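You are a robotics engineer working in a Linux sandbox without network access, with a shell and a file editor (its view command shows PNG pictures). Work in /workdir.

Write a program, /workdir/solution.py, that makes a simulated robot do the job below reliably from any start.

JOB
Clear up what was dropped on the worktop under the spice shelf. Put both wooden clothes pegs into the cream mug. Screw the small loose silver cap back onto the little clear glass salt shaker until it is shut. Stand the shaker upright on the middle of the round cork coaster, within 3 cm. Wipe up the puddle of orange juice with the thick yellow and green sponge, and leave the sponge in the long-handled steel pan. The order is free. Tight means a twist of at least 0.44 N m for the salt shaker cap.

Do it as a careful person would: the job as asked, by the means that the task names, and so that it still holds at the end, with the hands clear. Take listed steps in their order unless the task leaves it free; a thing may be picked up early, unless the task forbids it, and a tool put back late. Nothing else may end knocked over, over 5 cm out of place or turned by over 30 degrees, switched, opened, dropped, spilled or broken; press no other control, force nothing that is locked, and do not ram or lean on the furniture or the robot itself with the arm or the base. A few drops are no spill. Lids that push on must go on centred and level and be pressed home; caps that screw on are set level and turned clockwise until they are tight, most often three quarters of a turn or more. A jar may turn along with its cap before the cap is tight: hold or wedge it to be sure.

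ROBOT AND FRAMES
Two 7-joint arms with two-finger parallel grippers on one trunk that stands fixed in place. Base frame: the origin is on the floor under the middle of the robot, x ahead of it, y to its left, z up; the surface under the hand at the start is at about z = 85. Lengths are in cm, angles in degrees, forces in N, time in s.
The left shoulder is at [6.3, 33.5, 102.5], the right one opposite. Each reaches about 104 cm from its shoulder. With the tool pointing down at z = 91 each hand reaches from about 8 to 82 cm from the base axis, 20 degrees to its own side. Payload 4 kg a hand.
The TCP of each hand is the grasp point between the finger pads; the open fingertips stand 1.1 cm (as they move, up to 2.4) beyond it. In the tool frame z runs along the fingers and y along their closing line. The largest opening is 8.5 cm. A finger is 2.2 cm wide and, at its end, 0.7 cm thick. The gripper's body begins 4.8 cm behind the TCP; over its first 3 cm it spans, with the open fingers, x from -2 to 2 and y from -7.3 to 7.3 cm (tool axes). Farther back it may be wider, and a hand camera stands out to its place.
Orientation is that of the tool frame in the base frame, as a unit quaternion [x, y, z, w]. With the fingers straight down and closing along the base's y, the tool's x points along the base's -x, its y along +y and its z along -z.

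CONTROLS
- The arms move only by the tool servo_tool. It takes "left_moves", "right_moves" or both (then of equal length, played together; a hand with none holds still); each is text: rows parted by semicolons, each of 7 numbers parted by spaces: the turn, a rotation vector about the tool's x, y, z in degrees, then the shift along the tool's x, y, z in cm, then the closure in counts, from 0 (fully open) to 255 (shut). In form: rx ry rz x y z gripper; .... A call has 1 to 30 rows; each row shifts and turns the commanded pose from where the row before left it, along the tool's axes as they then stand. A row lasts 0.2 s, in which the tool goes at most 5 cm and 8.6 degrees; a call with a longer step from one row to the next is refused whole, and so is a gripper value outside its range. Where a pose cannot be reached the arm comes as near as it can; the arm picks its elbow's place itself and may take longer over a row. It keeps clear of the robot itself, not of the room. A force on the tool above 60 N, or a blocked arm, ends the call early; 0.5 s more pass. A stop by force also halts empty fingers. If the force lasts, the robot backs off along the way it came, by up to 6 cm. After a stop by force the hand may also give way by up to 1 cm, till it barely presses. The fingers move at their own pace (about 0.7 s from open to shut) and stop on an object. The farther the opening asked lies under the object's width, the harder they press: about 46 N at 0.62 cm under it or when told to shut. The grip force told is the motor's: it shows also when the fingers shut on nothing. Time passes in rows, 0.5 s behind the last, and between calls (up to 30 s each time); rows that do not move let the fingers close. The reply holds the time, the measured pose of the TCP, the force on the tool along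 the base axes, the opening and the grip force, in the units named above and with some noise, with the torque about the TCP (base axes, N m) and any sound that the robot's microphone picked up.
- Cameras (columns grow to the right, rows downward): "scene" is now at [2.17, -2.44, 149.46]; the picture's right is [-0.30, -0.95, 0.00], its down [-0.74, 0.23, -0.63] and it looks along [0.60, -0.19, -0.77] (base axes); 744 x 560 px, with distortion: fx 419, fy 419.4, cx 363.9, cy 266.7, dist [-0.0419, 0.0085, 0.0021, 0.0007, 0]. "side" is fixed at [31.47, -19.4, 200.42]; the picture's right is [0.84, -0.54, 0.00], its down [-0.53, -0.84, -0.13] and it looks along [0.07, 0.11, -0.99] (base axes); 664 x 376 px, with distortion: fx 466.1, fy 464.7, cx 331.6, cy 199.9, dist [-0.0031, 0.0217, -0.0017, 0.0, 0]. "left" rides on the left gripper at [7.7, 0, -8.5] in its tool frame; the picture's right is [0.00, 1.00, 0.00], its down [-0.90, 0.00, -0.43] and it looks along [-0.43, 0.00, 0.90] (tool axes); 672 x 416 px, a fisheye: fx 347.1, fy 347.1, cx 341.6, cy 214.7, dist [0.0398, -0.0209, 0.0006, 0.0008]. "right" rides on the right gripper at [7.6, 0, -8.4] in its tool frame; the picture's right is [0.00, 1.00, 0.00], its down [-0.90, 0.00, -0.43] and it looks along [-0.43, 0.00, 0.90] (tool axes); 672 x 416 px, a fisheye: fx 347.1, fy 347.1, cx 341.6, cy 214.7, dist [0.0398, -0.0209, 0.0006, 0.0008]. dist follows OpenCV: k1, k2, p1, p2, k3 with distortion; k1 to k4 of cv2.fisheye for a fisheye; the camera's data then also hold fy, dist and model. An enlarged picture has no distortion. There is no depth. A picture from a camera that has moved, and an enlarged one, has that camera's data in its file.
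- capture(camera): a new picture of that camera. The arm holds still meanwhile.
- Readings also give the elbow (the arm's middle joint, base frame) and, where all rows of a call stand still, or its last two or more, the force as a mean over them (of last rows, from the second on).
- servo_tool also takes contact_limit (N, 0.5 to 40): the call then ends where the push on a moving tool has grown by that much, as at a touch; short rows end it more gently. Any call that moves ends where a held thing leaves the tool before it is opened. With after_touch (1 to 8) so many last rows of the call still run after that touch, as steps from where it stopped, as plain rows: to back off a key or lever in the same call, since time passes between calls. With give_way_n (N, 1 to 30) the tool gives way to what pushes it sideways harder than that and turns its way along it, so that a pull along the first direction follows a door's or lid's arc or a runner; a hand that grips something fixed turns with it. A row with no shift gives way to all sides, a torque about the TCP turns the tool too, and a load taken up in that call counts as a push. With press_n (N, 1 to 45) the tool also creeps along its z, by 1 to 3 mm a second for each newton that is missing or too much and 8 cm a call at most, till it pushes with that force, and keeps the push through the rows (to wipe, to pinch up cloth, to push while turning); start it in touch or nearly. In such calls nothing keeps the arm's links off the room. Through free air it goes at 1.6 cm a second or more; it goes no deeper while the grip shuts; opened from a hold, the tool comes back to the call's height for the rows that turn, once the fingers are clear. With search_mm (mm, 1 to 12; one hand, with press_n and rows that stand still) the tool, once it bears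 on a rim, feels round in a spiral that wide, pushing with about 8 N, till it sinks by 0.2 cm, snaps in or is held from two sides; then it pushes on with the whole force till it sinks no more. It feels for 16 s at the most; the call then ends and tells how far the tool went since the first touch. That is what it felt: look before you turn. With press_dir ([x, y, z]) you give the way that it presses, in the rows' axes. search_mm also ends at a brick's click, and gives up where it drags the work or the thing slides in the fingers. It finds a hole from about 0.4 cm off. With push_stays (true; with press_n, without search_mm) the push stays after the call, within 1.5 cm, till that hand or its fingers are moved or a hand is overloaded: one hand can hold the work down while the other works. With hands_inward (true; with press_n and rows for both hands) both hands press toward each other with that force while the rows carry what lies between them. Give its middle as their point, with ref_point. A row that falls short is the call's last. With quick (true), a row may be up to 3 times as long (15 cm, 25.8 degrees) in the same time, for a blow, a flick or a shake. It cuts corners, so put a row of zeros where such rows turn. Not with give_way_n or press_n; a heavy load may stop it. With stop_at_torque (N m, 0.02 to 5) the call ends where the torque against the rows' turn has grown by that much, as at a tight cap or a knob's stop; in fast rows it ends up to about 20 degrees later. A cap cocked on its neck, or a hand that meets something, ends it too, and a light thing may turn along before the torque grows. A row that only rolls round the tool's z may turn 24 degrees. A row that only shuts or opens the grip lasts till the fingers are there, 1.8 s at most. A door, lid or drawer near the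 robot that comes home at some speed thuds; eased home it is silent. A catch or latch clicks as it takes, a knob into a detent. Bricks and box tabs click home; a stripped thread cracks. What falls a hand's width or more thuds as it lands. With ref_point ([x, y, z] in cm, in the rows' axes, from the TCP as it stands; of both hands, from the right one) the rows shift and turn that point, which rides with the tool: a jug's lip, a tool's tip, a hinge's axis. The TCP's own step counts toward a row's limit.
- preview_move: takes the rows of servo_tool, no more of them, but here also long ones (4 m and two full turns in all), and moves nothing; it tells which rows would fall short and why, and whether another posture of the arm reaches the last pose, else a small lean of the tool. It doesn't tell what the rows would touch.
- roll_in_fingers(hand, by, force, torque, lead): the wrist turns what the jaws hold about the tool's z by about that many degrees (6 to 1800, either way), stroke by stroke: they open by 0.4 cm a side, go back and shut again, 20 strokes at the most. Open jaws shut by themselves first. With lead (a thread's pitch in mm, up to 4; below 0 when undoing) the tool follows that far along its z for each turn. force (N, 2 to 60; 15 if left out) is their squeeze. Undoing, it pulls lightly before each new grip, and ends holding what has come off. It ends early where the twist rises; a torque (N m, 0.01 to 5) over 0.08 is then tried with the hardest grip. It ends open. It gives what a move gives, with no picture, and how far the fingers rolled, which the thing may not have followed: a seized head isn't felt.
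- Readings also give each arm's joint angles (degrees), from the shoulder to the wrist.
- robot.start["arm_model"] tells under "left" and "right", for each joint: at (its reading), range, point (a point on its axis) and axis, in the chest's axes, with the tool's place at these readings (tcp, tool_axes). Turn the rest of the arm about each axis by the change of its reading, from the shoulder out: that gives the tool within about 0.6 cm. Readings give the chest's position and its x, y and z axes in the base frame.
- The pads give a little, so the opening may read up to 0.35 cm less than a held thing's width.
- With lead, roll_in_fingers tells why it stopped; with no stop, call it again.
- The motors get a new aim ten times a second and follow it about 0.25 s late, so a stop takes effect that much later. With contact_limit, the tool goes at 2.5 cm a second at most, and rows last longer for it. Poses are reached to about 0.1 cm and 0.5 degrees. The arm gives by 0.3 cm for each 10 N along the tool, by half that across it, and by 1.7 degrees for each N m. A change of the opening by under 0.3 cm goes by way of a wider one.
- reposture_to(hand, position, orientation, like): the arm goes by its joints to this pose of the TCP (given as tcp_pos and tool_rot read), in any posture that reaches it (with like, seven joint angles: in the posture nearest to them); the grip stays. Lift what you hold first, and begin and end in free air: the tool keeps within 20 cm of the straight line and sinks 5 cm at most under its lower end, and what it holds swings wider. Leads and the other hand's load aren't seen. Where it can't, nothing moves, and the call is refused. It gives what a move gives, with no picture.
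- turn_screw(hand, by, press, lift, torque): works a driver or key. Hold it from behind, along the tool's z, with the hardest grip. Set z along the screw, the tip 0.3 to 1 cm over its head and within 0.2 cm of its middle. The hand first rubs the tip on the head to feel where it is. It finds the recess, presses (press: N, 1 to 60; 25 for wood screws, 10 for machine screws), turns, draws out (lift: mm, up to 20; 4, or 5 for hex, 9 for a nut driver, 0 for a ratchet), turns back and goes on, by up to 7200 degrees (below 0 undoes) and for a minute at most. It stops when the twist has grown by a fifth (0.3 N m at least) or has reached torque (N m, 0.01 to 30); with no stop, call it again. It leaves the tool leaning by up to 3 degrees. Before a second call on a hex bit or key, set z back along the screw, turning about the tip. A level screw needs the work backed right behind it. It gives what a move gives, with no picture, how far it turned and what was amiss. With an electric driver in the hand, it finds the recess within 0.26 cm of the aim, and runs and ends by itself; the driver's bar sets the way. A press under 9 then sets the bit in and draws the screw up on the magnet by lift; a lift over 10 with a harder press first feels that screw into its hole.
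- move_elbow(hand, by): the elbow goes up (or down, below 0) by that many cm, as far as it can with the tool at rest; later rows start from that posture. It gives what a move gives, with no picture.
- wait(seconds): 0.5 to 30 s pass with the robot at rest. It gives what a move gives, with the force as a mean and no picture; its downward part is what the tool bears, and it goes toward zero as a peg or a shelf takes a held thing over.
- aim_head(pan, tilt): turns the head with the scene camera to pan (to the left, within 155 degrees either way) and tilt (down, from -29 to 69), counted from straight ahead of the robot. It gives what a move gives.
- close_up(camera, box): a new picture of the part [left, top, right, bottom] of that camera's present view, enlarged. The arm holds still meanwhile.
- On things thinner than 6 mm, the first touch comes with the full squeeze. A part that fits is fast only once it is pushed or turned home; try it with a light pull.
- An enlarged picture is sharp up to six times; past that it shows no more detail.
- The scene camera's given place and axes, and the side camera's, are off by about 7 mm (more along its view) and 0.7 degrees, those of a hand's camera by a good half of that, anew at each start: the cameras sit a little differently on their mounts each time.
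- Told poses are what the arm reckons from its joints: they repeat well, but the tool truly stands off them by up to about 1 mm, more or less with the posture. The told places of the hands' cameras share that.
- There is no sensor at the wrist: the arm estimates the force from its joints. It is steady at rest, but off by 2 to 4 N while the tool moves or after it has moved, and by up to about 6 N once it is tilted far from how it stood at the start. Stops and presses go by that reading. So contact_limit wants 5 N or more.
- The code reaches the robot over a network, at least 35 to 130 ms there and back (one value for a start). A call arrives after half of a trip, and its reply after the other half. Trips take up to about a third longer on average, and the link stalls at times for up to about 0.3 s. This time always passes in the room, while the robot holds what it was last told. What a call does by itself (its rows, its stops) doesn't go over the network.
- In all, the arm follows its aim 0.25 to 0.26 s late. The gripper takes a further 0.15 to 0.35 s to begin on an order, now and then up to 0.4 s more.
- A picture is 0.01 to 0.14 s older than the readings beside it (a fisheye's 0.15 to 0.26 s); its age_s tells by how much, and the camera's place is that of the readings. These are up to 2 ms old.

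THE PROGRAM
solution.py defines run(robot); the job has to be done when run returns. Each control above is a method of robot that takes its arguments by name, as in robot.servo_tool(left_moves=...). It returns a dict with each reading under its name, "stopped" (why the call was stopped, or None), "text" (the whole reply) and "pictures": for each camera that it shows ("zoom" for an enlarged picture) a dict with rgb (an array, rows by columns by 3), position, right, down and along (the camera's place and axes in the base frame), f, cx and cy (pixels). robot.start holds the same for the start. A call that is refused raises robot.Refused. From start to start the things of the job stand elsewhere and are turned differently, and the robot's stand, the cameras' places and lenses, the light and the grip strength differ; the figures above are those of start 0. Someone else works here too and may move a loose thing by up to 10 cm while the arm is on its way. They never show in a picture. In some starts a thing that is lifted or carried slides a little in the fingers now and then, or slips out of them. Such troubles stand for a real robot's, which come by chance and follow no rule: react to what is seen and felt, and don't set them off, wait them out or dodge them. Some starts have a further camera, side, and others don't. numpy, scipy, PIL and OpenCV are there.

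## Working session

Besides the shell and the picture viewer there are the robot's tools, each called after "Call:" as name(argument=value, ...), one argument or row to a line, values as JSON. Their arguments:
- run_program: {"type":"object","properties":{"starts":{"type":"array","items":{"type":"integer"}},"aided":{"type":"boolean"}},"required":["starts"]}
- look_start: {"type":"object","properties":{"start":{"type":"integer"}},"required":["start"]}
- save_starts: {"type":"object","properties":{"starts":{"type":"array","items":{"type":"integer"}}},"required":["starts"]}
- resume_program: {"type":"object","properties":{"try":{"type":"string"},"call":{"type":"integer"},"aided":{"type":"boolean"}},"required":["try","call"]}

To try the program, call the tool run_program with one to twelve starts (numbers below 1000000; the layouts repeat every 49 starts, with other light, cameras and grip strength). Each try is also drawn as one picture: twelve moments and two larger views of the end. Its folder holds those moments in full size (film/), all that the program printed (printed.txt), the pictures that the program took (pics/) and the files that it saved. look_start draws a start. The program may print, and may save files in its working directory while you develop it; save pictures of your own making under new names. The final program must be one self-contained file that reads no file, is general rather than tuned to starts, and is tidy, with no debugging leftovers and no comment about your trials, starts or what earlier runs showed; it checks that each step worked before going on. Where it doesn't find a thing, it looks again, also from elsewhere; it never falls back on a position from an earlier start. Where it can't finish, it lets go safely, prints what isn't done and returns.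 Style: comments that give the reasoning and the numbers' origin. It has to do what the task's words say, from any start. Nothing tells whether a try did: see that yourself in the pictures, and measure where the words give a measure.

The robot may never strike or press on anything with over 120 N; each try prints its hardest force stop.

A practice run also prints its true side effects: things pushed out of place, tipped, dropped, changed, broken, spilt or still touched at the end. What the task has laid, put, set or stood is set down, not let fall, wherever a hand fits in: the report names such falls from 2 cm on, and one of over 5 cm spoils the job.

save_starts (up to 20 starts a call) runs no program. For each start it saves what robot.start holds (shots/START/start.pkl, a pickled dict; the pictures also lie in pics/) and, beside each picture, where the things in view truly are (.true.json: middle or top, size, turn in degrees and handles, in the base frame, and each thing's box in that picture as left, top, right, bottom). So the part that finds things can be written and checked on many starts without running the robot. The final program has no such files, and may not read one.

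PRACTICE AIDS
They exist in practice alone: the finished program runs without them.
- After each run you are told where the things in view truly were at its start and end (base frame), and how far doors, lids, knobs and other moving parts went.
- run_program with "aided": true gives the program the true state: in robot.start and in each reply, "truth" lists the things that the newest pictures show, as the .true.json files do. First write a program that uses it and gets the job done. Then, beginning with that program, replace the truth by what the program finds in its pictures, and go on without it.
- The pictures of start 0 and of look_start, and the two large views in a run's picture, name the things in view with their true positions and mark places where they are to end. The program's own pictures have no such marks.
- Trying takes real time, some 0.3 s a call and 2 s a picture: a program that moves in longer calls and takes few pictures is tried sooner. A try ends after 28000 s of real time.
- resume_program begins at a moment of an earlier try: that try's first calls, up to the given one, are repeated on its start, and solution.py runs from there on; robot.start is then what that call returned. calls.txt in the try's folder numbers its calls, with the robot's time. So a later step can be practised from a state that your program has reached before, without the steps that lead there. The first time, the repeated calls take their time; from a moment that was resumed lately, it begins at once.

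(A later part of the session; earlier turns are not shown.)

View /workdir/tmp/m0.png

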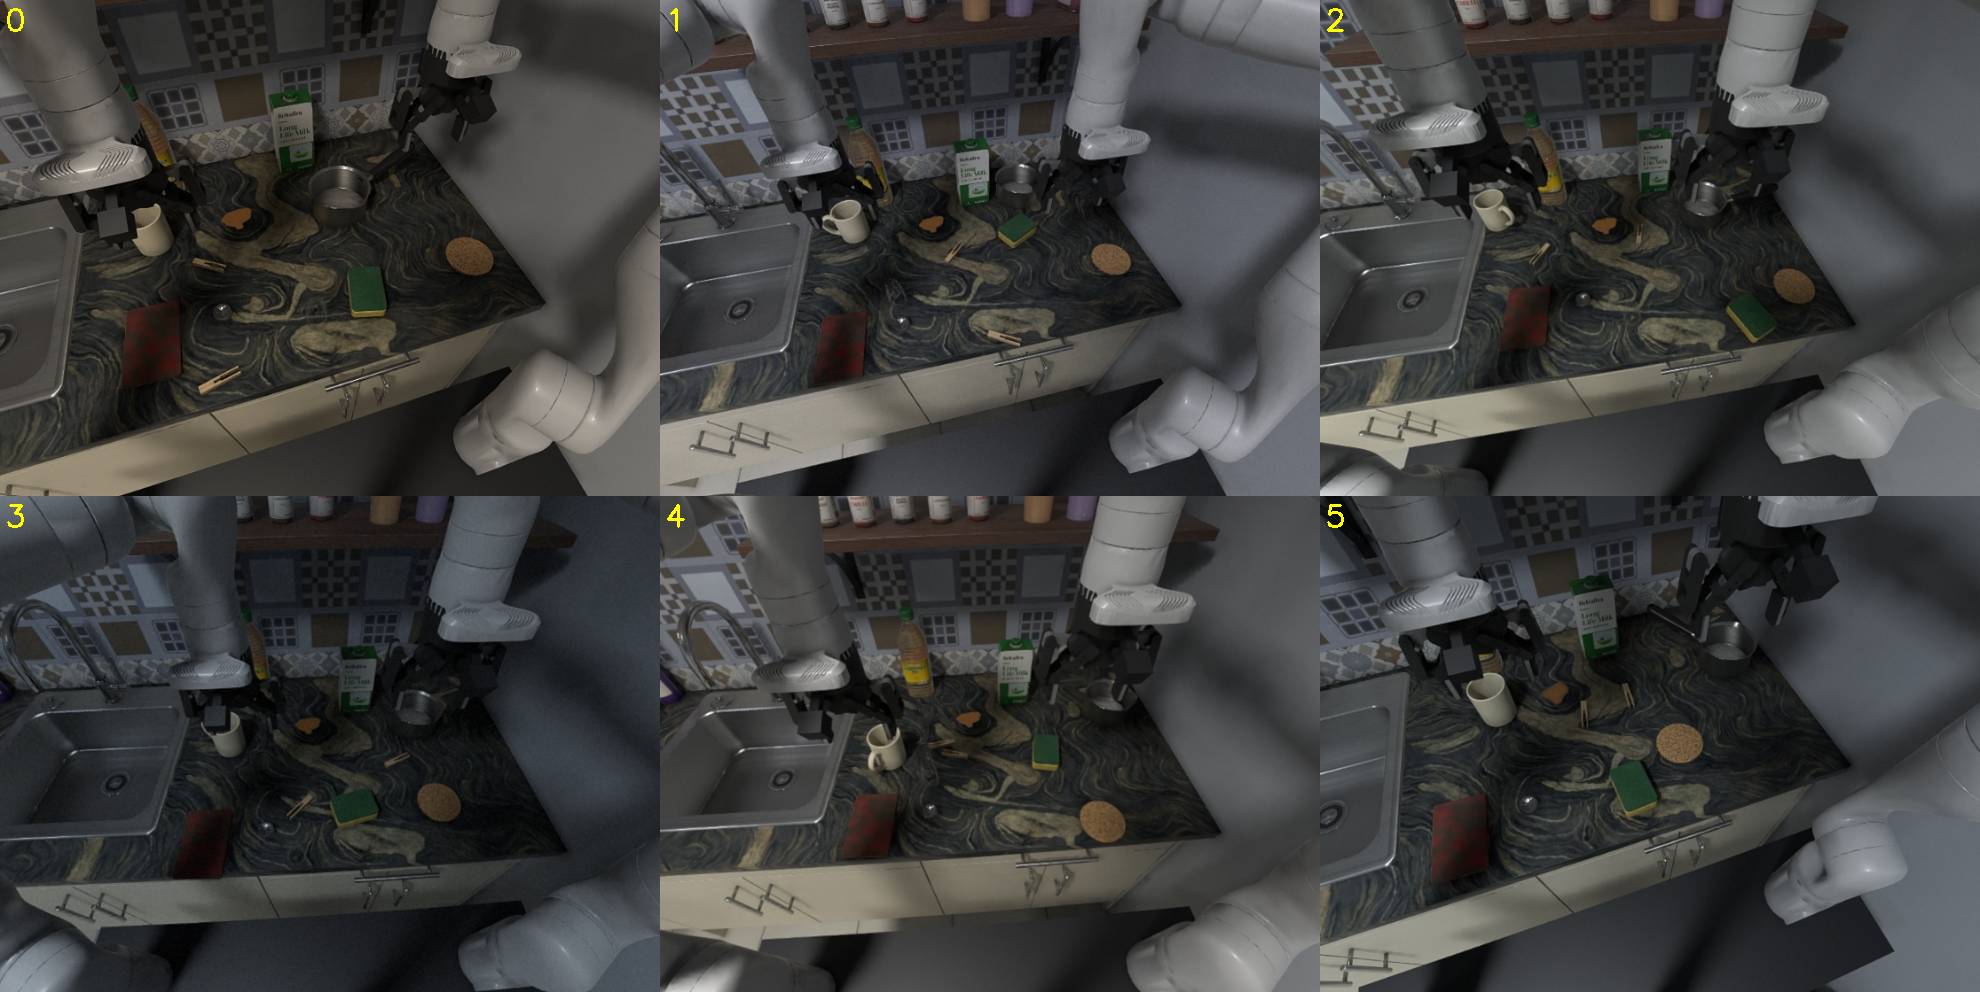

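View /workdir/tmp/m1.png

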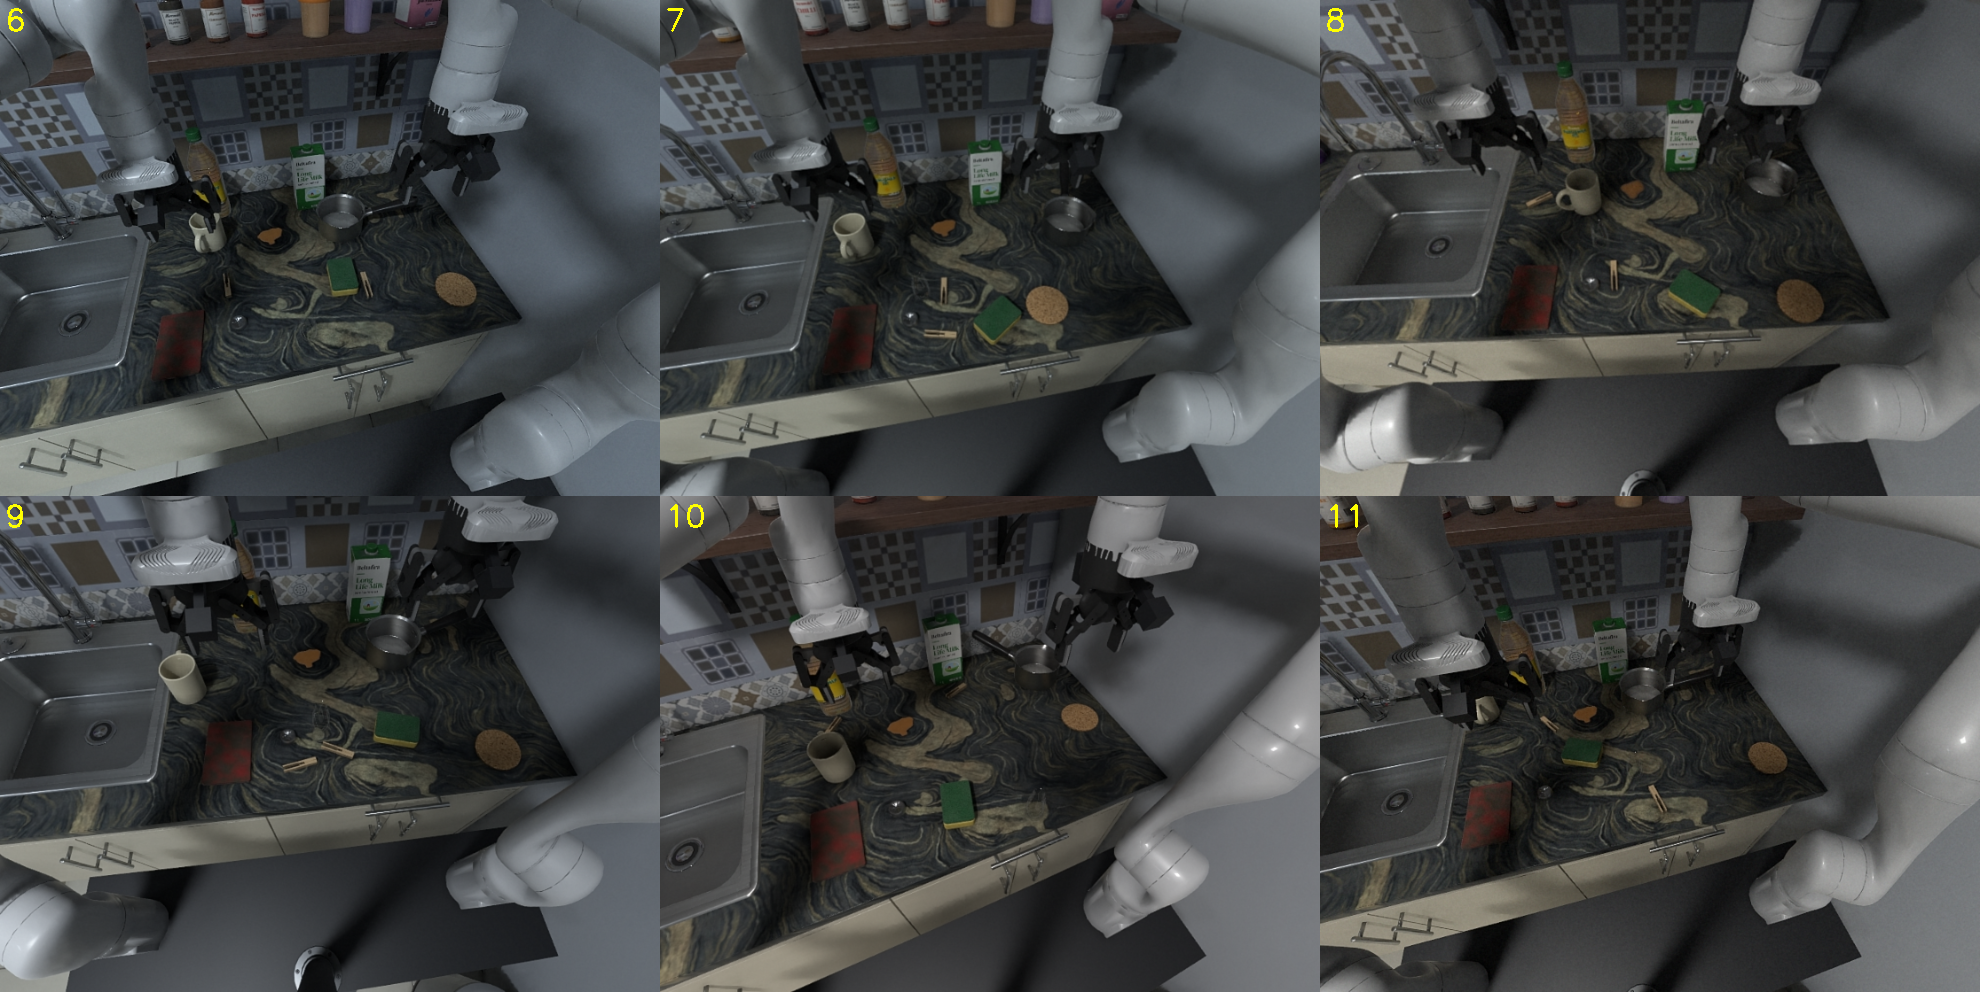

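```bash
cd /workdir; cat > tmp/tab.py <<'E'
import pickle,cv2,numpy as np,sys,json,glob,os
def truth(i):
    T={}
    for f in glob.glob(f'shots/{i}/pics/*.true.json'):
        for t in json.load(open(f))['things']:
            if 'centre' not in t: continue
            T.setdefault(t['name'],{})[tuple(t['centre'])]=t
    return {k:list(v.values()) for k,v in T.items()}
if __name__=='__main__':
  names=set()
  for i in sorted(int(x) for x in os.listdir('shots')):
    T=truth(i); names|=set(T)
    def f(n,yaw=False):
        o=[]
        for t in T.get(n,[]):
            o.append('%.0f,%.0f'%tuple(t['centre'][:2])+('@%d'%t['yaw'] if yaw else ''))
        return ' '.join(o)
    print(i,'| peg',f('clothes peg',1),'| mug',f('mug',1),'| sh',f('salt shaker'),'| cap',f('salt shaker cap'),'| co',f('coaster'),'| sp',f('sponge'),'| pan',f('milk pan',1),'| pad',f('scouring pad',1),'| lid',f('lid'))
  print(names)
E
python3 tmp/tab.py
cat > tmp/crop.py <<'E'
import pickle,cv2,numpy as np,json
rows=[]
for i in range(8):
    row=[]
    s=pickle.load(open(f'shots/{i}/start.pkl','rb'))
    for c in ['scene','left','right']:
        T=json.load(open(f'shots/{i}/pics/000_{c}.true.json'))['things']
        b=[t['box'] for t in T if t['name']=='salt shaker' and 'box' in t]
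        im=np.zeros((240,240,3),np.uint8)
        if b:
            b=b[0];cx,cy=(b[0]+b[2])/2,(b[1]+b[3])/2
            M=np.array([[3,0,120-3*cx],[0,3,120-3*cy]],float)
            im=cv2.warpAffine(s['pictures'][c]['rgb'][:,:,::-1],M,(240,240),flags=cv2.INTER_CUBIC)
            im=np.clip(im*1.8,0,255).astype(np.uint8)
        row.append(im)
    rows.append(np.vstack(row))
cv2.imwrite('tmp/c.png',np.hstack(rows))
E
python3 tmp/crop.py
```

```text
0 | peg 27,8@103 51,7@57 | mug 62,19@23 | sh 32,-10 | cap 39,6 | co 37,-46 | sp 35,-21 | pan 61,-31@-73 | pad 37,19@-2 | lid 78,-18
1 | peg 55,-5@137 30,-12@61 | mug 69,23@92 | sh 44,10 | cap 37,10 | co 44,-44 | sp 58,-23 | pan 75,-35@-83 | pad 35,23@-2 | lid 82,15 76,-14
2 | peg 54,18@-35 58,-9@166 | mug 68,29@-126 | sh 32,-4 | cap 39,7 | co  | sp 28,-30 | pan 62,-36@-93 | pad 37,20@-2 | lid 
3 | peg 36,2@-46 49,-23@115 | mug 57,22@66 | sh 25,3 | cap 31,10 | co 36,-30 | sp 35,-10 | pan 69,-29@4 | pad 29,23@-2 | lid 70,-14
4 | peg 58,8@-80 54,4@-107 | mug 52,22@158 | sh 46,10 | cap 38,10 | co 33,-29 | sp 52,-20 | pan 75,-43@-11 | pad 36,23@-2 | lid 
5 | peg 54,-5@-10 56,-16@-4 | mug 62,14@23 | sh 26,1 | cap 35,10 | co 39,-23 | sp 32,-10 | pan 65,-38@43 | pad 33,23@-2 | lid 78,15
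6 | peg 52,13@-176 45,-22@-3 | mug 67,17@162 | sh 35,-5 | cap 41,10 | co 39,-43 | sp 48,-16 | pan 65,-28@-98 | pad 39,23@-2 | lid 82,15
7 | peg 41,2@-6 30,3@-103 | mug 58,24@168 | sh 41,7 | cap 35,10 | co 33,-22 | sp 31,-10 | pan 63,-37@-16 | pad 33,23@-2 | lid 73,-14 78,15
8 | peg 60,25@122 36,5@2 | mug 56,14@122 | sh 45,8 | cap 33,10 | co  | sp 30,-12 | pan 66,-35@7 | pad 31,23@-2 | lid 72,-14 78,15
9 | peg 32,-0@-80 34,-9@-118 | mug 56,24@7 | sh 41,-6 | cap 39,2 | co 31,-44 | sp 38,-22 | pan 63,-34@-80 | pad 37,15@-2 | lid 78,-22
10 | peg 69,12@142 70,-23@-66 | mug 56,12@12 | sh 27,-26 | cap 39,1 | co  | sp 34,-11 | pan 73,-43@39 | pad 37,14@-2 | lid 78,10
11 | peg 61,10@34 31,-13@11 | mug 68,28@-169 | sh 39,-9 | cap 39,13 | co 35,-44 | sp 48,2 | pan 63,-25@-98 | pad 37,26@-2 | lid 78,-11
12 | peg 59,14@62 26,-28@131 | mug 47,2@-132 | sh 26,-18 | cap  | co 51,-18 | sp 40,-37 | pan 62,-44@-45 | pad  | lid 71,-19
13 | peg 64,-10@-35 35,-19@140 | mug 64,28@-65 | sh 32,5 | cap 39,6 | co  | sp 42,-6 | pan 63,-32@-98 | pad 37,19@-2 | lid 78,15
14 | peg 46,-4@-43 38,-4@-98 | mug 58,19@-61 | sh 29,-0 | cap 34,5 | co 38,-47 | sp 32,-17 | pan 57,-30@96 | pad 32,18@-2 | lid 
15 | peg 46,13@19 38,-18@-151 | mug 58,29@7 | sh 47,1 | cap 32,15 | co 32,-29 | sp 35,-5 | pan 56,-23@-98 | pad 30,28@-2 | lid 70,-9 78,20
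16 | peg 51,3@71 73,-17@-148 | mug 66,14@159 | sh 60,-22 | cap 44,2 | co 39,-19 | sp 52,-17 | pan 71,-44@-21 | pad 42,15@-2 | lid 
17 | peg 40,13@56 52,6@-103 | mug 60,28@150 | sh 35,-6 | cap 32,10 | co  | sp 45,-6 | pan 61,-37@-2 | pad 30,23@-2 | lid 78,15
18 | peg 49,-4@55 32,-13@-80 | mug 62,17@67 | sh 31,-4 | cap 39,1 | co  | sp 29,-32 | pan 65,-46@-162 | pad 37,14@-2 | lid 
19 | peg 58,17@-125 32,-10@178 | mug 70,24@-145 | sh 42,-5 | cap 40,5 | co 36,-33 | sp 43,-18 | pan 70,-38@2 | pad 38,18@-2 | lid 78,-19
20 | peg 61,13@1 40,1@40 | mug 49,28@-126 | sh 51,10 | cap 34,15 | co  | sp 33,-10 | pan 62,-30@-101 | pad 32,28@-2 | lid 73,-9 78,20
21 | peg 64,7@125 53,1@144 | mug 50,15@-46 | sh 26,5 | cap 34,5 | co 38,-44 | sp 32,-20 | pan 58,-33@-98 | pad 32,18@-2 | lid 78,10 72,-19
22 | peg 56,-14@137 62,-23@2 | mug 44,-4@-12 | sh 32,-30 | cap 32,5 | co 36,-46 | sp 34,-16 | pan 68,-35@10 | pad 30,18@-2 | lid 71,-19 78,10
23 | peg 39,-3@109 39,-32@90 | mug 61,17@2 | sh 28,8 | cap 34,5 | co  | sp 36,-15 | pan 60,-31@92 | pad 32,18@-2 | lid 70,13
24 | peg 33,-7@177 57,-5@21 | mug 59,20@169 | sh 36,3 | cap 40,10 | co 39,-31 | sp 55,-15 | pan 67,-39@-133 | pad 38,23@-2 | lid 79,-14
25 | peg 60,0@62 50,-29@178 | mug 80,23@-26 | sh 62,-14 | cap 46,5 | co 48,-38 | sp 44,-4 | pan 75,-44@-71 | pad 44,18@-2 | lid 
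26 | peg 48,6@-105 58,-19@-91 | mug 54,18@-159 | sh 58,-9 | cap 39,8 | co 41,-27 | sp 35,-12 | pan 73,-43@-129 | pad 37,21@-2 | lid 
27 | peg 71,9@86 54,2@77 | mug 65,22@-167 | sh 37,7 | cap 39,12 | co 39,-25 | sp 32,-10 | pan 65,-30@-11 | pad 37,26@-2 | lid 
28 | peg 42,-11@131 37,2@3 | mug 63,21@0 | sh 26,6 | cap 39,7 | co 37,-41 | sp 30,-26 | pan 59,-21@-85 | pad 37,20@-2 | lid 78,-17
29 | peg 53,-6@87 49,-11@-113 | mug 47,29@-32 | sh 51,3 | cap 32,10 | co 36,-39 | sp 33,-11 | pan 65,-44@-9 | pad 30,23@-2 | lid 78,15 71,-14
{'coaster', 'mug', 'tea tin', 'jar lid', 'salt shaker', 'clothes peg leg', 'spice jar', 'sponge', 'lid', 'clothes peg', 'long life milk carton', 'scouring pad', 'spice bottle', 'tap spout', 'salt shaker cap', 'milk pan', 'sunflower oil bottle'}
```

View /workdir/tmp/c.png

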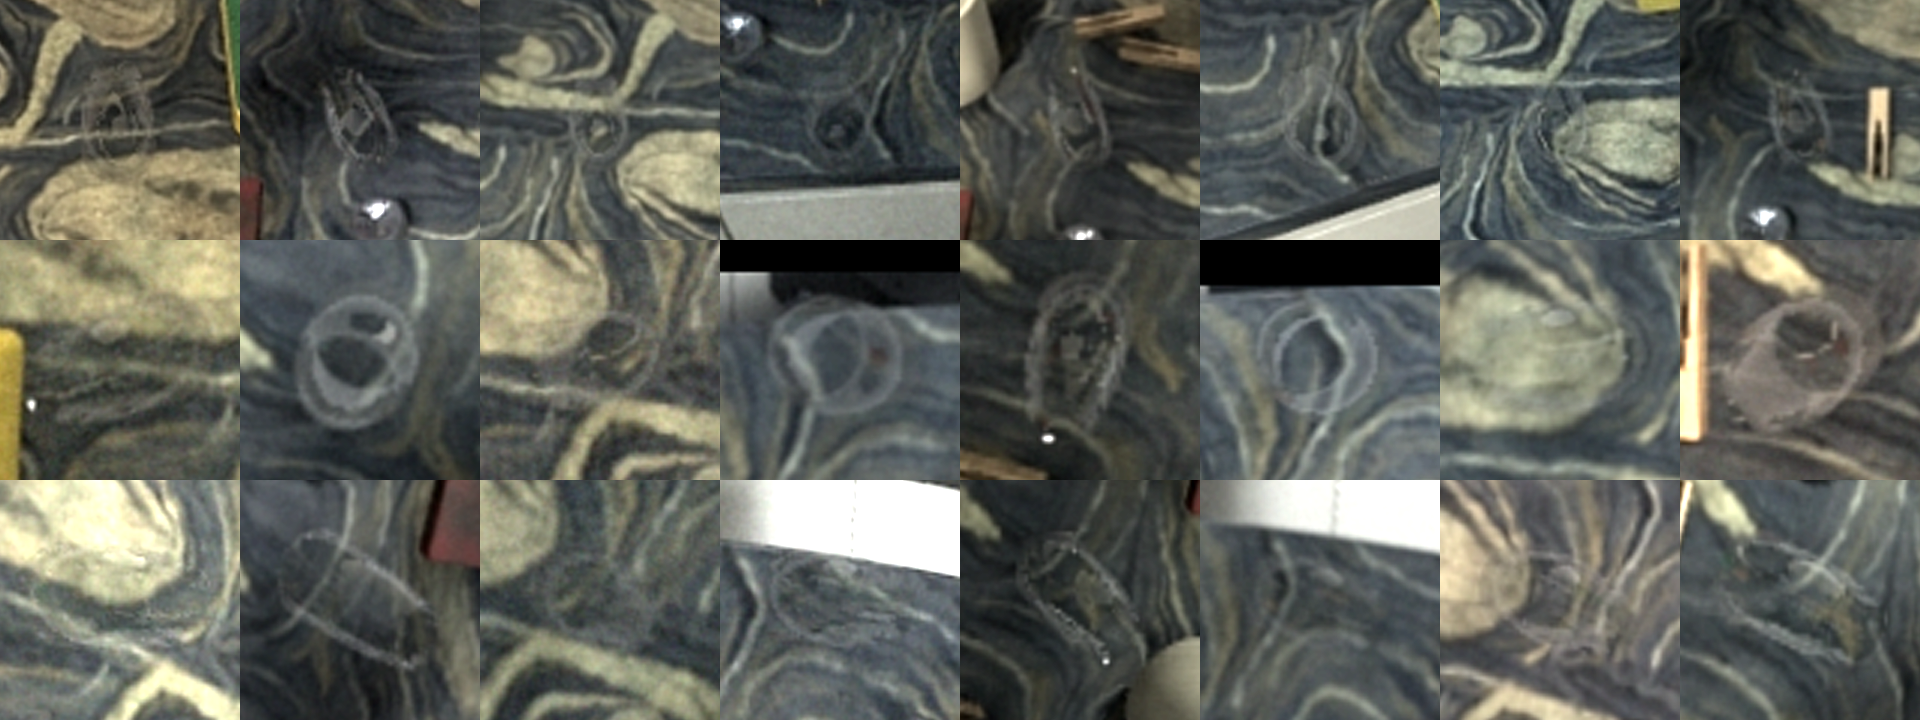

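```bash
cd /workdir; cat > solution.py <<'E'
import numpy as np, pickle, time
from scipy.spatial.transform import Rotation as Rot
def run(robot):
    out={}
    def keep(n,r):
        out[n]=r; print(n, list(r['pictures']), r['t'], time.time()-t0)
    t0=time.time()
    print([a for a in dir(robot) if not a.startswith('_')])
    r=robot.close_up(camera='scene',box=[295,305,419,398]); keep('shaker',r); print(r['text']); print({k:v for k,v in r['pictures']['zoom'].items() if k!='rgb'}, r['pictures']['zoom']['rgb'].shape)
    keep('cap',robot.close_up(camera='scene',box=[190,310,314,403]))
    keep('peg',robot.close_up(camera='scene',box=[190,385,314,478]))
    keep('pud',robot.close_up(camera='scene',box=[200,200,324,293]))
    keep('grip',robot.close_up(camera='scene',box=[400,0,640,180]))
    keep('lshaker',robot.close_up(camera='left',box=[50,50,250,174]))
    r=robot.servo_tool(left_moves='0 0 0 0 0 -2 0; 0 0 0 0 0 -2 0'); keep('mv',r); print(r['text'])
    print(robot.preview_move(left_moves='0 0 0 -30 0 0 0; 0 0 90 0 0 0 0;0 0 -300 0 0 0 0'))
    for pan,tilt in [(-80,20),(-80,60),(0,10),(70,30),(-140,30)]:
        r=robot.aim_head(pan=pan,tilt=tilt); keep(f'h{pan}_{tilt}',r)
        if 'scene' not in r['pictures']: keep(f'h{pan}_{tilt}',robot.capture(camera='scene'))
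    pickle.dump(out,open('ex0.pkl','wb'))
E
```

```text
(no output)
```

Call:
run_program(
  starts=[0],
  aided=true,
)

```text
start 0: the program crashed; ended at 0 s after 1 calls; force stops 0; side effects: sponge was laid on the spill, not wiped over it; picture: runs/003_start0/film.png
truly, at the start (base frame, cm): clothes peg middle [26.7, 8.4, 85.5], turned 103.0 degrees; mug middle [62.2, 18.9, 89.7], turned 23.0 degrees; clothes peg middle [51.1, 7.4, 85.5], turned 57.0 degrees; salt shaker middle [32.4, -10.4, 88.9], turned 42.0 degrees; coaster top [37.1, -45.6, 85.6], turned -62.0 degrees; sponge middle [34.9, -21.1, 86.6]; milk pan middle [60.8, -30.9, 89.9], turned -73.0 degrees; salt shaker cap middle [39.0, 6.3, 85.7], turned -90.0 degrees; scouring pad middle [37.0, 19.3, 85.5], turned -2.0 degrees; clothes peg leg middle [25.9, 9.0, 85.5], turned to -0.0 degrees (shut 0.0, open 11.0); clothes peg leg middle [50.9, 8.3, 85.5], turned to -0.0 degrees (shut 0.0, open 11.0); coaster middle [37.1, -45.6, 85.3], turned -62.0 degrees; spice jar middle [69.7, -25.0, 137.2], turned -50.0 degrees; spice jar middle [68.7, -16.0, 137.2], turned -90.0 degrees; tea tin middle [71.7, -39.0, 139.6], turned -82.0 degrees; lid middle [77.5, -17.7, 105.1], turned -90.0 degrees
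truly, at the end (base frame, cm): clothes peg middle [26.7, 8.4, 85.5], turned 103.0 degrees; mug middle [62.2, 18.9, 89.7], turned 23.0 degrees; clothes peg middle [51.1, 7.4, 85.5], turned 57.0 degrees; salt shaker middle [32.4, -10.4, 88.9], turned 42.0 degrees; coaster top [37.1, -45.6, 85.6], turned -62.0 degrees; sponge middle [34.9, -21.1, 86.6]; milk pan middle [60.8, -30.9, 89.9], turned -73.0 degrees; salt shaker cap middle [39.0, 6.3, 85.7], turned -90.0 degrees; scouring pad middle [37.0, 19.3, 85.5], turned -2.0 degrees; clothes peg leg middle [25.9, 9.0, 85.5], turned to -0.0 degrees (shut 0.0, open 11.0); clothes peg leg middle [50.9, 8.3, 85.5], turned to -0.0 degrees (shut 0.0, open 11.0); coaster middle [37.1, -45.6, 85.3], turned -62.0 degrees; spice jar middle [69.7, -25.0, 137.2], turned -50.0 degrees; spice jar middle [68.7, -16.0, 137.2], turned -90.0 degrees; tea tin middle [71.7, -39.0, 139.6], turned -82.0 degrees; lid middle [77.5, -17.7, 105.1], turned -90.0 degrees
truly, parts that move: clothes peg leg turns from 0 (shut) to 11 (open) degrees: -0 at the start, -0 to -0 on the way, -0 at the end; clothes peg leg turns from 0 (shut) to 11 (open) degrees: -0 at the start, -0 to -0 on the way, -0 at the end
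['Refused', 'start']
Traceback (most recent call last):
  File "solution.py", line 9, in run
    r=robot.close_up(camera='scene',box=[295,305,419,398]); keep('shaker',r); print(r['text']); print({k:v for k,v in r['pictures']['zoom'].items() if k!='rgb'}, r['pictures']['zoom']['rgb'].shape)
                                                            ~~~~^^^^^^^^^^^^
  File "solution.py", line 6, in keep
    out[n]=r; print(n, list(r['pictures']), r['t'], time.time()-t0)
                                            ~^^^^^
KeyError: 't'
```

```bash
cd /workdir; sed -i "s/r\['t'\]/r.get('t'), list(r)/" solution.py
```

```text
(no output)
```

Call:
run_program(
  starts=[0],
  aided=true,
)

```text
start 0: the program ran to its end; ended at 12 s after 18 calls; force stops 0; side effects: sponge was laid on the spill, not wiped over it; picture: runs/004_start0/film.png
truly, at the start (base frame, cm): clothes peg middle [26.7, 8.4, 85.5], turned 103.0 degrees; mug middle [62.2, 18.9, 89.7], turned 23.0 degrees; clothes peg middle [51.1, 7.4, 85.5], turned 57.0 degrees; salt shaker middle [32.4, -10.4, 88.9], turned 42.0 degrees; coaster top [37.1, -45.6, 85.6], turned -62.0 degrees; sponge middle [34.9, -21.1, 86.6]; milk pan middle [60.8, -30.9, 89.9], turned -73.0 degrees; salt shaker cap middle [39.0, 6.3, 85.7], turned -90.0 degrees; scouring pad middle [37.0, 19.3, 85.5], turned -2.0 degrees; clothes peg leg middle [25.9, 9.0, 85.5], turned to -0.0 degrees (shut 0.0, open 11.0); clothes peg leg middle [50.9, 8.3, 85.5], turned to -0.0 degrees (shut 0.0, open 11.0); coaster middle [37.1, -45.6, 85.3], turned -62.0 degrees; spice jar middle [69.7, -25.0, 137.2], turned -50.0 degrees; spice jar middle [68.7, -16.0, 137.2], turned -90.0 degrees; tea tin middle [71.7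, -39.0, 139.6], turned -82.0 degrees; lid middle [77.5, -17.7, 105.1], turned -90.0 degrees
truly, at the end (base frame, cm): clothes peg middle [26.7, 8.4, 85.5], turned 103.0 degrees; mug middle [62.2, 18.9, 89.7], turned 23.0 degrees; clothes peg middle [51.1, 7.4, 85.5], turned 57.0 degrees; salt shaker middle [32.4, -10.4, 88.9], turned 42.0 degrees; coaster top [37.1, -45.6, 85.6], turned -62.0 degrees; sponge middle [34.9, -21.1, 86.6]; milk pan middle [60.8, -30.9, 89.9], turned -73.0 degrees; coaster middle [37.1, -45.6, 85.3], turned -62.0 degrees; salt shaker cap middle [39.0, 6.3, 85.7], turned -90.0 degrees; scouring pad middle [37.0, 19.3, 85.5], turned -2.0 degrees; clothes peg leg middle [25.9, 9.0, 85.5], turned to -0.0 degrees (shut 0.0, open 11.0); clothes peg leg middle [50.9, 8.3, 85.5], turned to -0.0 degrees (shut 0.0, open 11.0); spice jar middle [69.7, -25.0, 137.2], turned -50.0 degrees; spice jar middle [68.7, -16.0, 137.2], turned -90.0 degrees; tea tin middle [71.7, -39.0, 139.6], turned -82.0 degrees; jar lid middle [69.7, -25.0, 141.4], turned -50.0 degrees
truly, parts that move: clothes peg leg turns from 0 (shut) to 11 (open) degrees: -0 at the start, -0 to -0 on the way, -0 at the end; clothes peg leg turns from 0 (shut) to 11 (open) degrees: -0 at the start, -0 to -0 on the way, -0 at the end
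ft_gripper_force', 'left_joint angles', 'left_elbow', 'right_tcp_pos', 'right_tool_rot', 'right_contact_force', 'right_wrist_torque', 'right_opening', 'right_gripper_force', 'right_joint angles', 'right_elbow', 'chest position', 'chest axes', 'head pan, tilt', 'truth', 'pictures'] 9.772411346435547
h-80_20 ['scene'] None ['stopped', 'text', 'taken', 'truth', 'pictures'] 10.637344360351562
h-80_60 [] 4.8 ['stopped', 'text', 't', 'left_tcp_pos', 'left_tool_rot', 'left_contact_force', 'left_wrist_torque', 'left_opening', 'left_gripper_force', 'left_joint angles', 'left_elbow', 'right_tcp_pos', 'right_tool_rot', 'right_contact_force', 'right_wrist_torque', 'right_opening', 'right_gripper_force', 'right_joint angles', 'right_elbow', 'chest position', 'chest axes', 'head pan, tilt', 'truth', 'pictures'] 11.955190420150757
h-80_60 ['scene'] None ['stopped', 'text', 'taken', 'truth', 'pictures'] 13.211896419525146
h0_10 [] 6.8 ['stopped', 'text', 't', 'left_tcp_pos', 'left_tool_rot', 'left_contact_force', 'left_wrist_torque', 'left_opening', 'left_gripper_force', 'left_joint angles', 'left_elbow', 'right_tcp_pos', 'right_tool_rot', 'right_contact_force', 'right_wrist_torque', 'right_opening', 'right_gripper_force', 'right_joint angles', 'right_elbow', 'chest position', 'chest axes', 'head pan, tilt', 'truth', 'pictures'] 14.97313928604126
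h0_10 ['scene'] None ['stopped', 'text', 'taken', 'truth', 'pictures'] 16.645023584365845
h70_30 [] 8.8 ['stopped', 'text', 't', 'left_tcp_pos', 'left_tool_rot', 'left_contact_force', 'left_wrist_torque', 'left_opening', 'left_gripper_force', 'left_joint angles', 'left_elbow', 'right_tcp_pos', 'right_tool_rot', 'right_contact_force', 'right_wrist_torque', 'right_opening', 'right_gripper_force', 'right_joint angles', 'right_elbow', 'chest position', 'chest axes', 'head pan, tilt', 'truth', 'pictures'] 18.390999794006348
h70_30 ['scene'] None ['stopped', 'text', 'taken', 'truth', 'pictures'] 20.330211400985718
h-140_30 [] 12.3 ['stopped', 'text', 't', 'left_tcp_pos', 'left_tool_rot', 'left_contact_force', 'left_wrist_torque', 'left_opening', 'left_gripper_force', 'left_joint angles', 'left_elbow', 'right_tcp_pos', 'right_tool_rot', 'right_contact_force', 'right_wrist_torque', 'right_opening', 'right_gripper_force', 'right_joint angles', 'right_elbow', 'chest position', 'chest axes', 'head pan, tilt', 'truth', 'pictures'] 23.149235248565674
h-140_30 ['scene'] None ['stopped', 'text', 'taken', 'truth', 'pictures'] 24.128400087356567
```

```bash
cd /workdir; ls -R runs/004_start0 | head -60; cut -c1-400 runs/004_start0/printed.txt | head -50; cat runs/004_start0/calls.txt | cut -c1-200
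```

```text
runs/004_start0:
calls.txt
ex0.pkl
film
film.png
pics
printed.txt
solution.py

runs/004_start0/film:
00_0s.png
01_3s.png
02_3s.png
03_5s.png
04_5s.png
05_7s.png
06_7s.png
07_9s.png
08_9s.png
09_12s.png
10_12s.png
11_12s.png

runs/004_start0/pics:
000_left.json
000_left.png
000_right.json
000_right.png
000_scene.json
000_scene.png
000_side.json
000_side.png
001_zoom.json
001_zoom.png
002_zoom.json
002_zoom.png
003_zoom.json
003_zoom.png
004_zoom.json
004_zoom.png
005_zoom.json
005_zoom.png
006_zoom.json
006_zoom.png
010_scene.json
010_scene.png
012_scene.json
012_scene.png
014_scene.json
014_scene.png
016_scene.json
016_scene.png
018_scene.json
018_scene.png
['Refused', 'start']
shaker ['zoom'] None ['stopped', 'text', '5.98 times; it has an f, cx and cy of its own', 'truth', 'pictures'] 1.4063122272491455
5.98 times; it has an f, cx and cy of its own
{'position': array([  2.17,  -2.44, 149.46]), 'right': array([-0.2996, -0.9541,  0.    ]), 'down': array([-0.7393,  0.2321, -0.6321]), 'along': array([ 0.6031, -0.1894, -0.7749]), 'f': 2505.2, 'cx': 413.8, 'cy': -225.9, 'age_s': 0.135} (564, 744, 3)
cap ['zoom'] None ['stopped', 'text', '5.91 times; it has an f, cx and cy of its own', 'truth', 'pictures'] 2.1385836601257324
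peg ['zoom'] None ['stopped', 'text', '5.88 times; it has an f, cx and cy of its own', 'truth', 'pictures'] 2.826704263687134
pud ['zoom'] None ['stopped', 'text', '5.93 times; it has an f, cx and cy of its own', 'truth', 'pictures'] 3.6115918159484863
grip ['zoom'] None ['stopped', 'text', '2.98 times; it has an f, cx and cy of its own', 'truth', 'pictures'] 4.610322713851929
lshaker ['zoom'] None ['stopped', 'text', '2.07 times; it has an f, cx and cy of its own', 'truth', 'pictures'] 6.451753377914429
mv [] 1.4 ['stopped', 'text', 't', 'left_tcp_pos', 'left_tool_rot', 'left_contact_force', 'left_wrist_torque', 'left_opening', 'left_gripper_force', 'left_joint angles', 'left_elbow', 'right_tcp_pos', 'right_tool_rot', 'right_contact_force', 'right_wrist_torque', 'right_opening', 'right_gripper_force', 'right_joint angles', 'right_elbow', "left joints allow a turn about the tool's z of", 'chest po
t: 1.4
left_tcp_pos: [36.45, 9.13, 117.92]
left_tool_rot: [0.0, 1.0, -0.001, 0.0]
left_contact_force: [0.2, -0.8, -0.6]
left_wrist_torque: [0.1, 0.19, -0.01]
left_opening: 8.53
left_gripper_force: 0.2
left_joint angles: [31.6, 10.8, -8.2, 70.1, 1.5, 99.1, 140.6]
left_elbow: [12.9, 29.42, 143.79]
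right_tcp_pos: [43.29, -32.87, 113.95]
right_tool_rot: [0.001, 1.0, 0.0, 0.0]
right_contact_force: [-0.2, -0.2, 0.5]
right_wrist_torque: [0.02, 0.0, 0.01]
right_opening: 8.53
right_gripper_force: 0.1
right_joint angles: [-52.5, 25.2, -83.2, 79.1, 25.2, 96.9, 153.2]
right_elbow: [15.7, -47.41, 140.81]
left joints allow a turn about the tool's z of: [40.0, -320.0]
chest position: [0.01, -0.0, 102.48]
chest axes: [[1.0, 0.0, 0.0], [0.0, 1.0, 0.0], [0.0, 0.0, 1.0]]
head pan, tilt: [-17.4, 50.8]
{'stopped': None, 'text': 'left hand would fall short: row 1, 2, 3 (row 1: joint 6 at its end (1 is at the shoulder); short by 9.1 cm and 2.0 degrees; no clear posture reaches the last pose from here; it does with the tool turned by [-8.0, -29.0, 0.0] degrees about the base axes)', 'left hand would fall short': 'row 1, 2, 3 (row 1: joint 6 at its end (1 is at the shoulder); short by 9.1 cm and 2.0
h-80_20 [] 3.2 ['stopped', 'text', 't', 'left_tcp_pos', 'left_tool_rot', 'left_contact_force', 'left_wrist_torque', 'left_opening', 'left_gripper_force', 'left_joint angles', 'left_elbow', 'right_tcp_pos', 'right_tool_rot', 'right_contact_force', 'right_wrist_torque', 'right_opening', 'right_gripper_force', 'right_joint angles', 'right_elbow', 'chest position', 'chest axes', 'head pan, tilt', 'tru
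h-80_20 ['scene'] None ['stopped', 'text', 'taken', 'truth', 'pictures'] 10.637344360351562
h-80_60 [] 4.8 ['stopped', 'text', 't', 'left_tcp_pos', 'left_tool_rot', 'left_contact_force', 'left_wrist_torque', 'left_opening', 'left_gripper_force', 'left_joint angles', 'left_elbow', 'right_tcp_pos', 'right_tool_rot', 'right_contact_force', 'right_wrist_torque', 'right_opening', 'right_gripper_force', 'right_joint angles', 'right_elbow', 'chest position', 'chest axes', 'head pan, tilt', 'tru
h-80_60 ['scene'] None ['stopped', 'text', 'taken', 'truth', 'pictures'] 13.211896419525146
h0_10 [] 6.8 ['stopped', 'text', 't', 'left_tcp_pos', 'left_tool_rot', 'left_contact_force', 'left_wrist_torque', 'left_opening', 'left_gripper_force', 'left_joint angles', 'left_elbow', 'right_tcp_pos', 'right_tool_rot', 'right_contact_force', 'right_wrist_torque', 'right_opening', 'right_gripper_force', 'right_joint angles', 'right_elbow', 'chest position', 'chest axes', 'head pan, tilt', 'truth
h0_10 ['scene'] None ['stopped', 'text', 'taken', 'truth', 'pictures'] 16.645023584365845
h70_30 [] 8.8 ['stopped', 'text', 't', 'left_tcp_pos', 'left_tool_rot', 'left_contact_force', 'left_wrist_torque', 'left_opening', 'left_gripper_force', 'left_joint angles', 'left_elbow', 'right_tcp_pos', 'right_tool_rot', 'right_contact_force', 'right_wrist_torque', 'right_opening', 'right_gripper_force', 'right_joint angles', 'right_elbow', 'chest position', 'chest axes', 'head pan, tilt', 'trut
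h70_30 ['scene'] None ['stopped', 'text', 'taken', 'truth', 'pictures'] 20.330211400985718
h-140_30 [] 12.3 ['stopped', 'text', 't', 'left_tcp_pos', 'left_tool_rot', 'left_contact_force', 'left_wrist_torque', 'left_opening', 'left_gripper_force', 'left_joint angles', 'left_elbow', 'right_tcp_pos', 'right_tool_rot', 'right_contact_force', 'right_wrist_torque', 'right_opening', 'right_gripper_force', 'right_joint angles', 'right_elbow', 'chest position', 'chest axes', 'head pan, tilt', 't
h-140_30 ['scene'] None ['stopped', 'text', 'taken', 'truth', 'pictures'] 24.128400087356567
1 0.1 s close_up
2 0.1 s close_up
3 0.2 s close_up
4 0.3 s close_up
5 0.3 s close_up
6 0.4 s close_up
7 1.4 s servo_tool
8 1.4 s preview_move
9 3.2 s aim_head
10 3.3 s capture
11 4.8 s aim_head
12 4.8 s capture
13 6.8 s aim_head
14 6.9 s capture
15 8.8 s aim_head
16 8.8 s capture
17 12.3 s aim_head
18 12.4 s capture
```

```bash
cd /workdir; cat > tmp/mm.py <<'E'
import sys,cv2,numpy as np
# usage: mm.py out cols width gain files...
out,cols,w,gain=sys.argv[1],int(sys.argv[2]),int(sys.argv[3]),float(sys.argv[4])
ims=[]
for f in sys.argv[5:]:
    im=cv2.imread(f); im=cv2.resize(im,(w,int(im.shape[0]*w/im.shape[1])),interpolation=cv2.INTER_AREA)
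    im=np.clip(im*gain,0,255).astype(np.uint8)
    cv2.putText(im,f.split('/')[-1][:-4],(4,16),0,0.5,(0,255,255),1); ims.append(im)
h=max(i.shape[0] for i in ims)
ims=[np.vstack([i,np.zeros((h-i.shape[0],w,3),np.uint8)]) for i in ims]
while len(ims)%cols: ims.append(np.zeros_like(ims[0]))
cv2.imwrite(out,np.vstack([np.hstack(ims[k:k+cols]) for k in range(0,len(ims),cols)]))
E
python3 tmp/mm.py tmp/a.png 3 660 1.6 runs/004_start0/pics/00[1-6]_zoom.png; python3 tmp/mm.py tmp/b.png 3 600 1.3 runs/004_start0/pics/01*_scene.png runs/004_start0/film/11_12s.png
```

```text
(no output)
```

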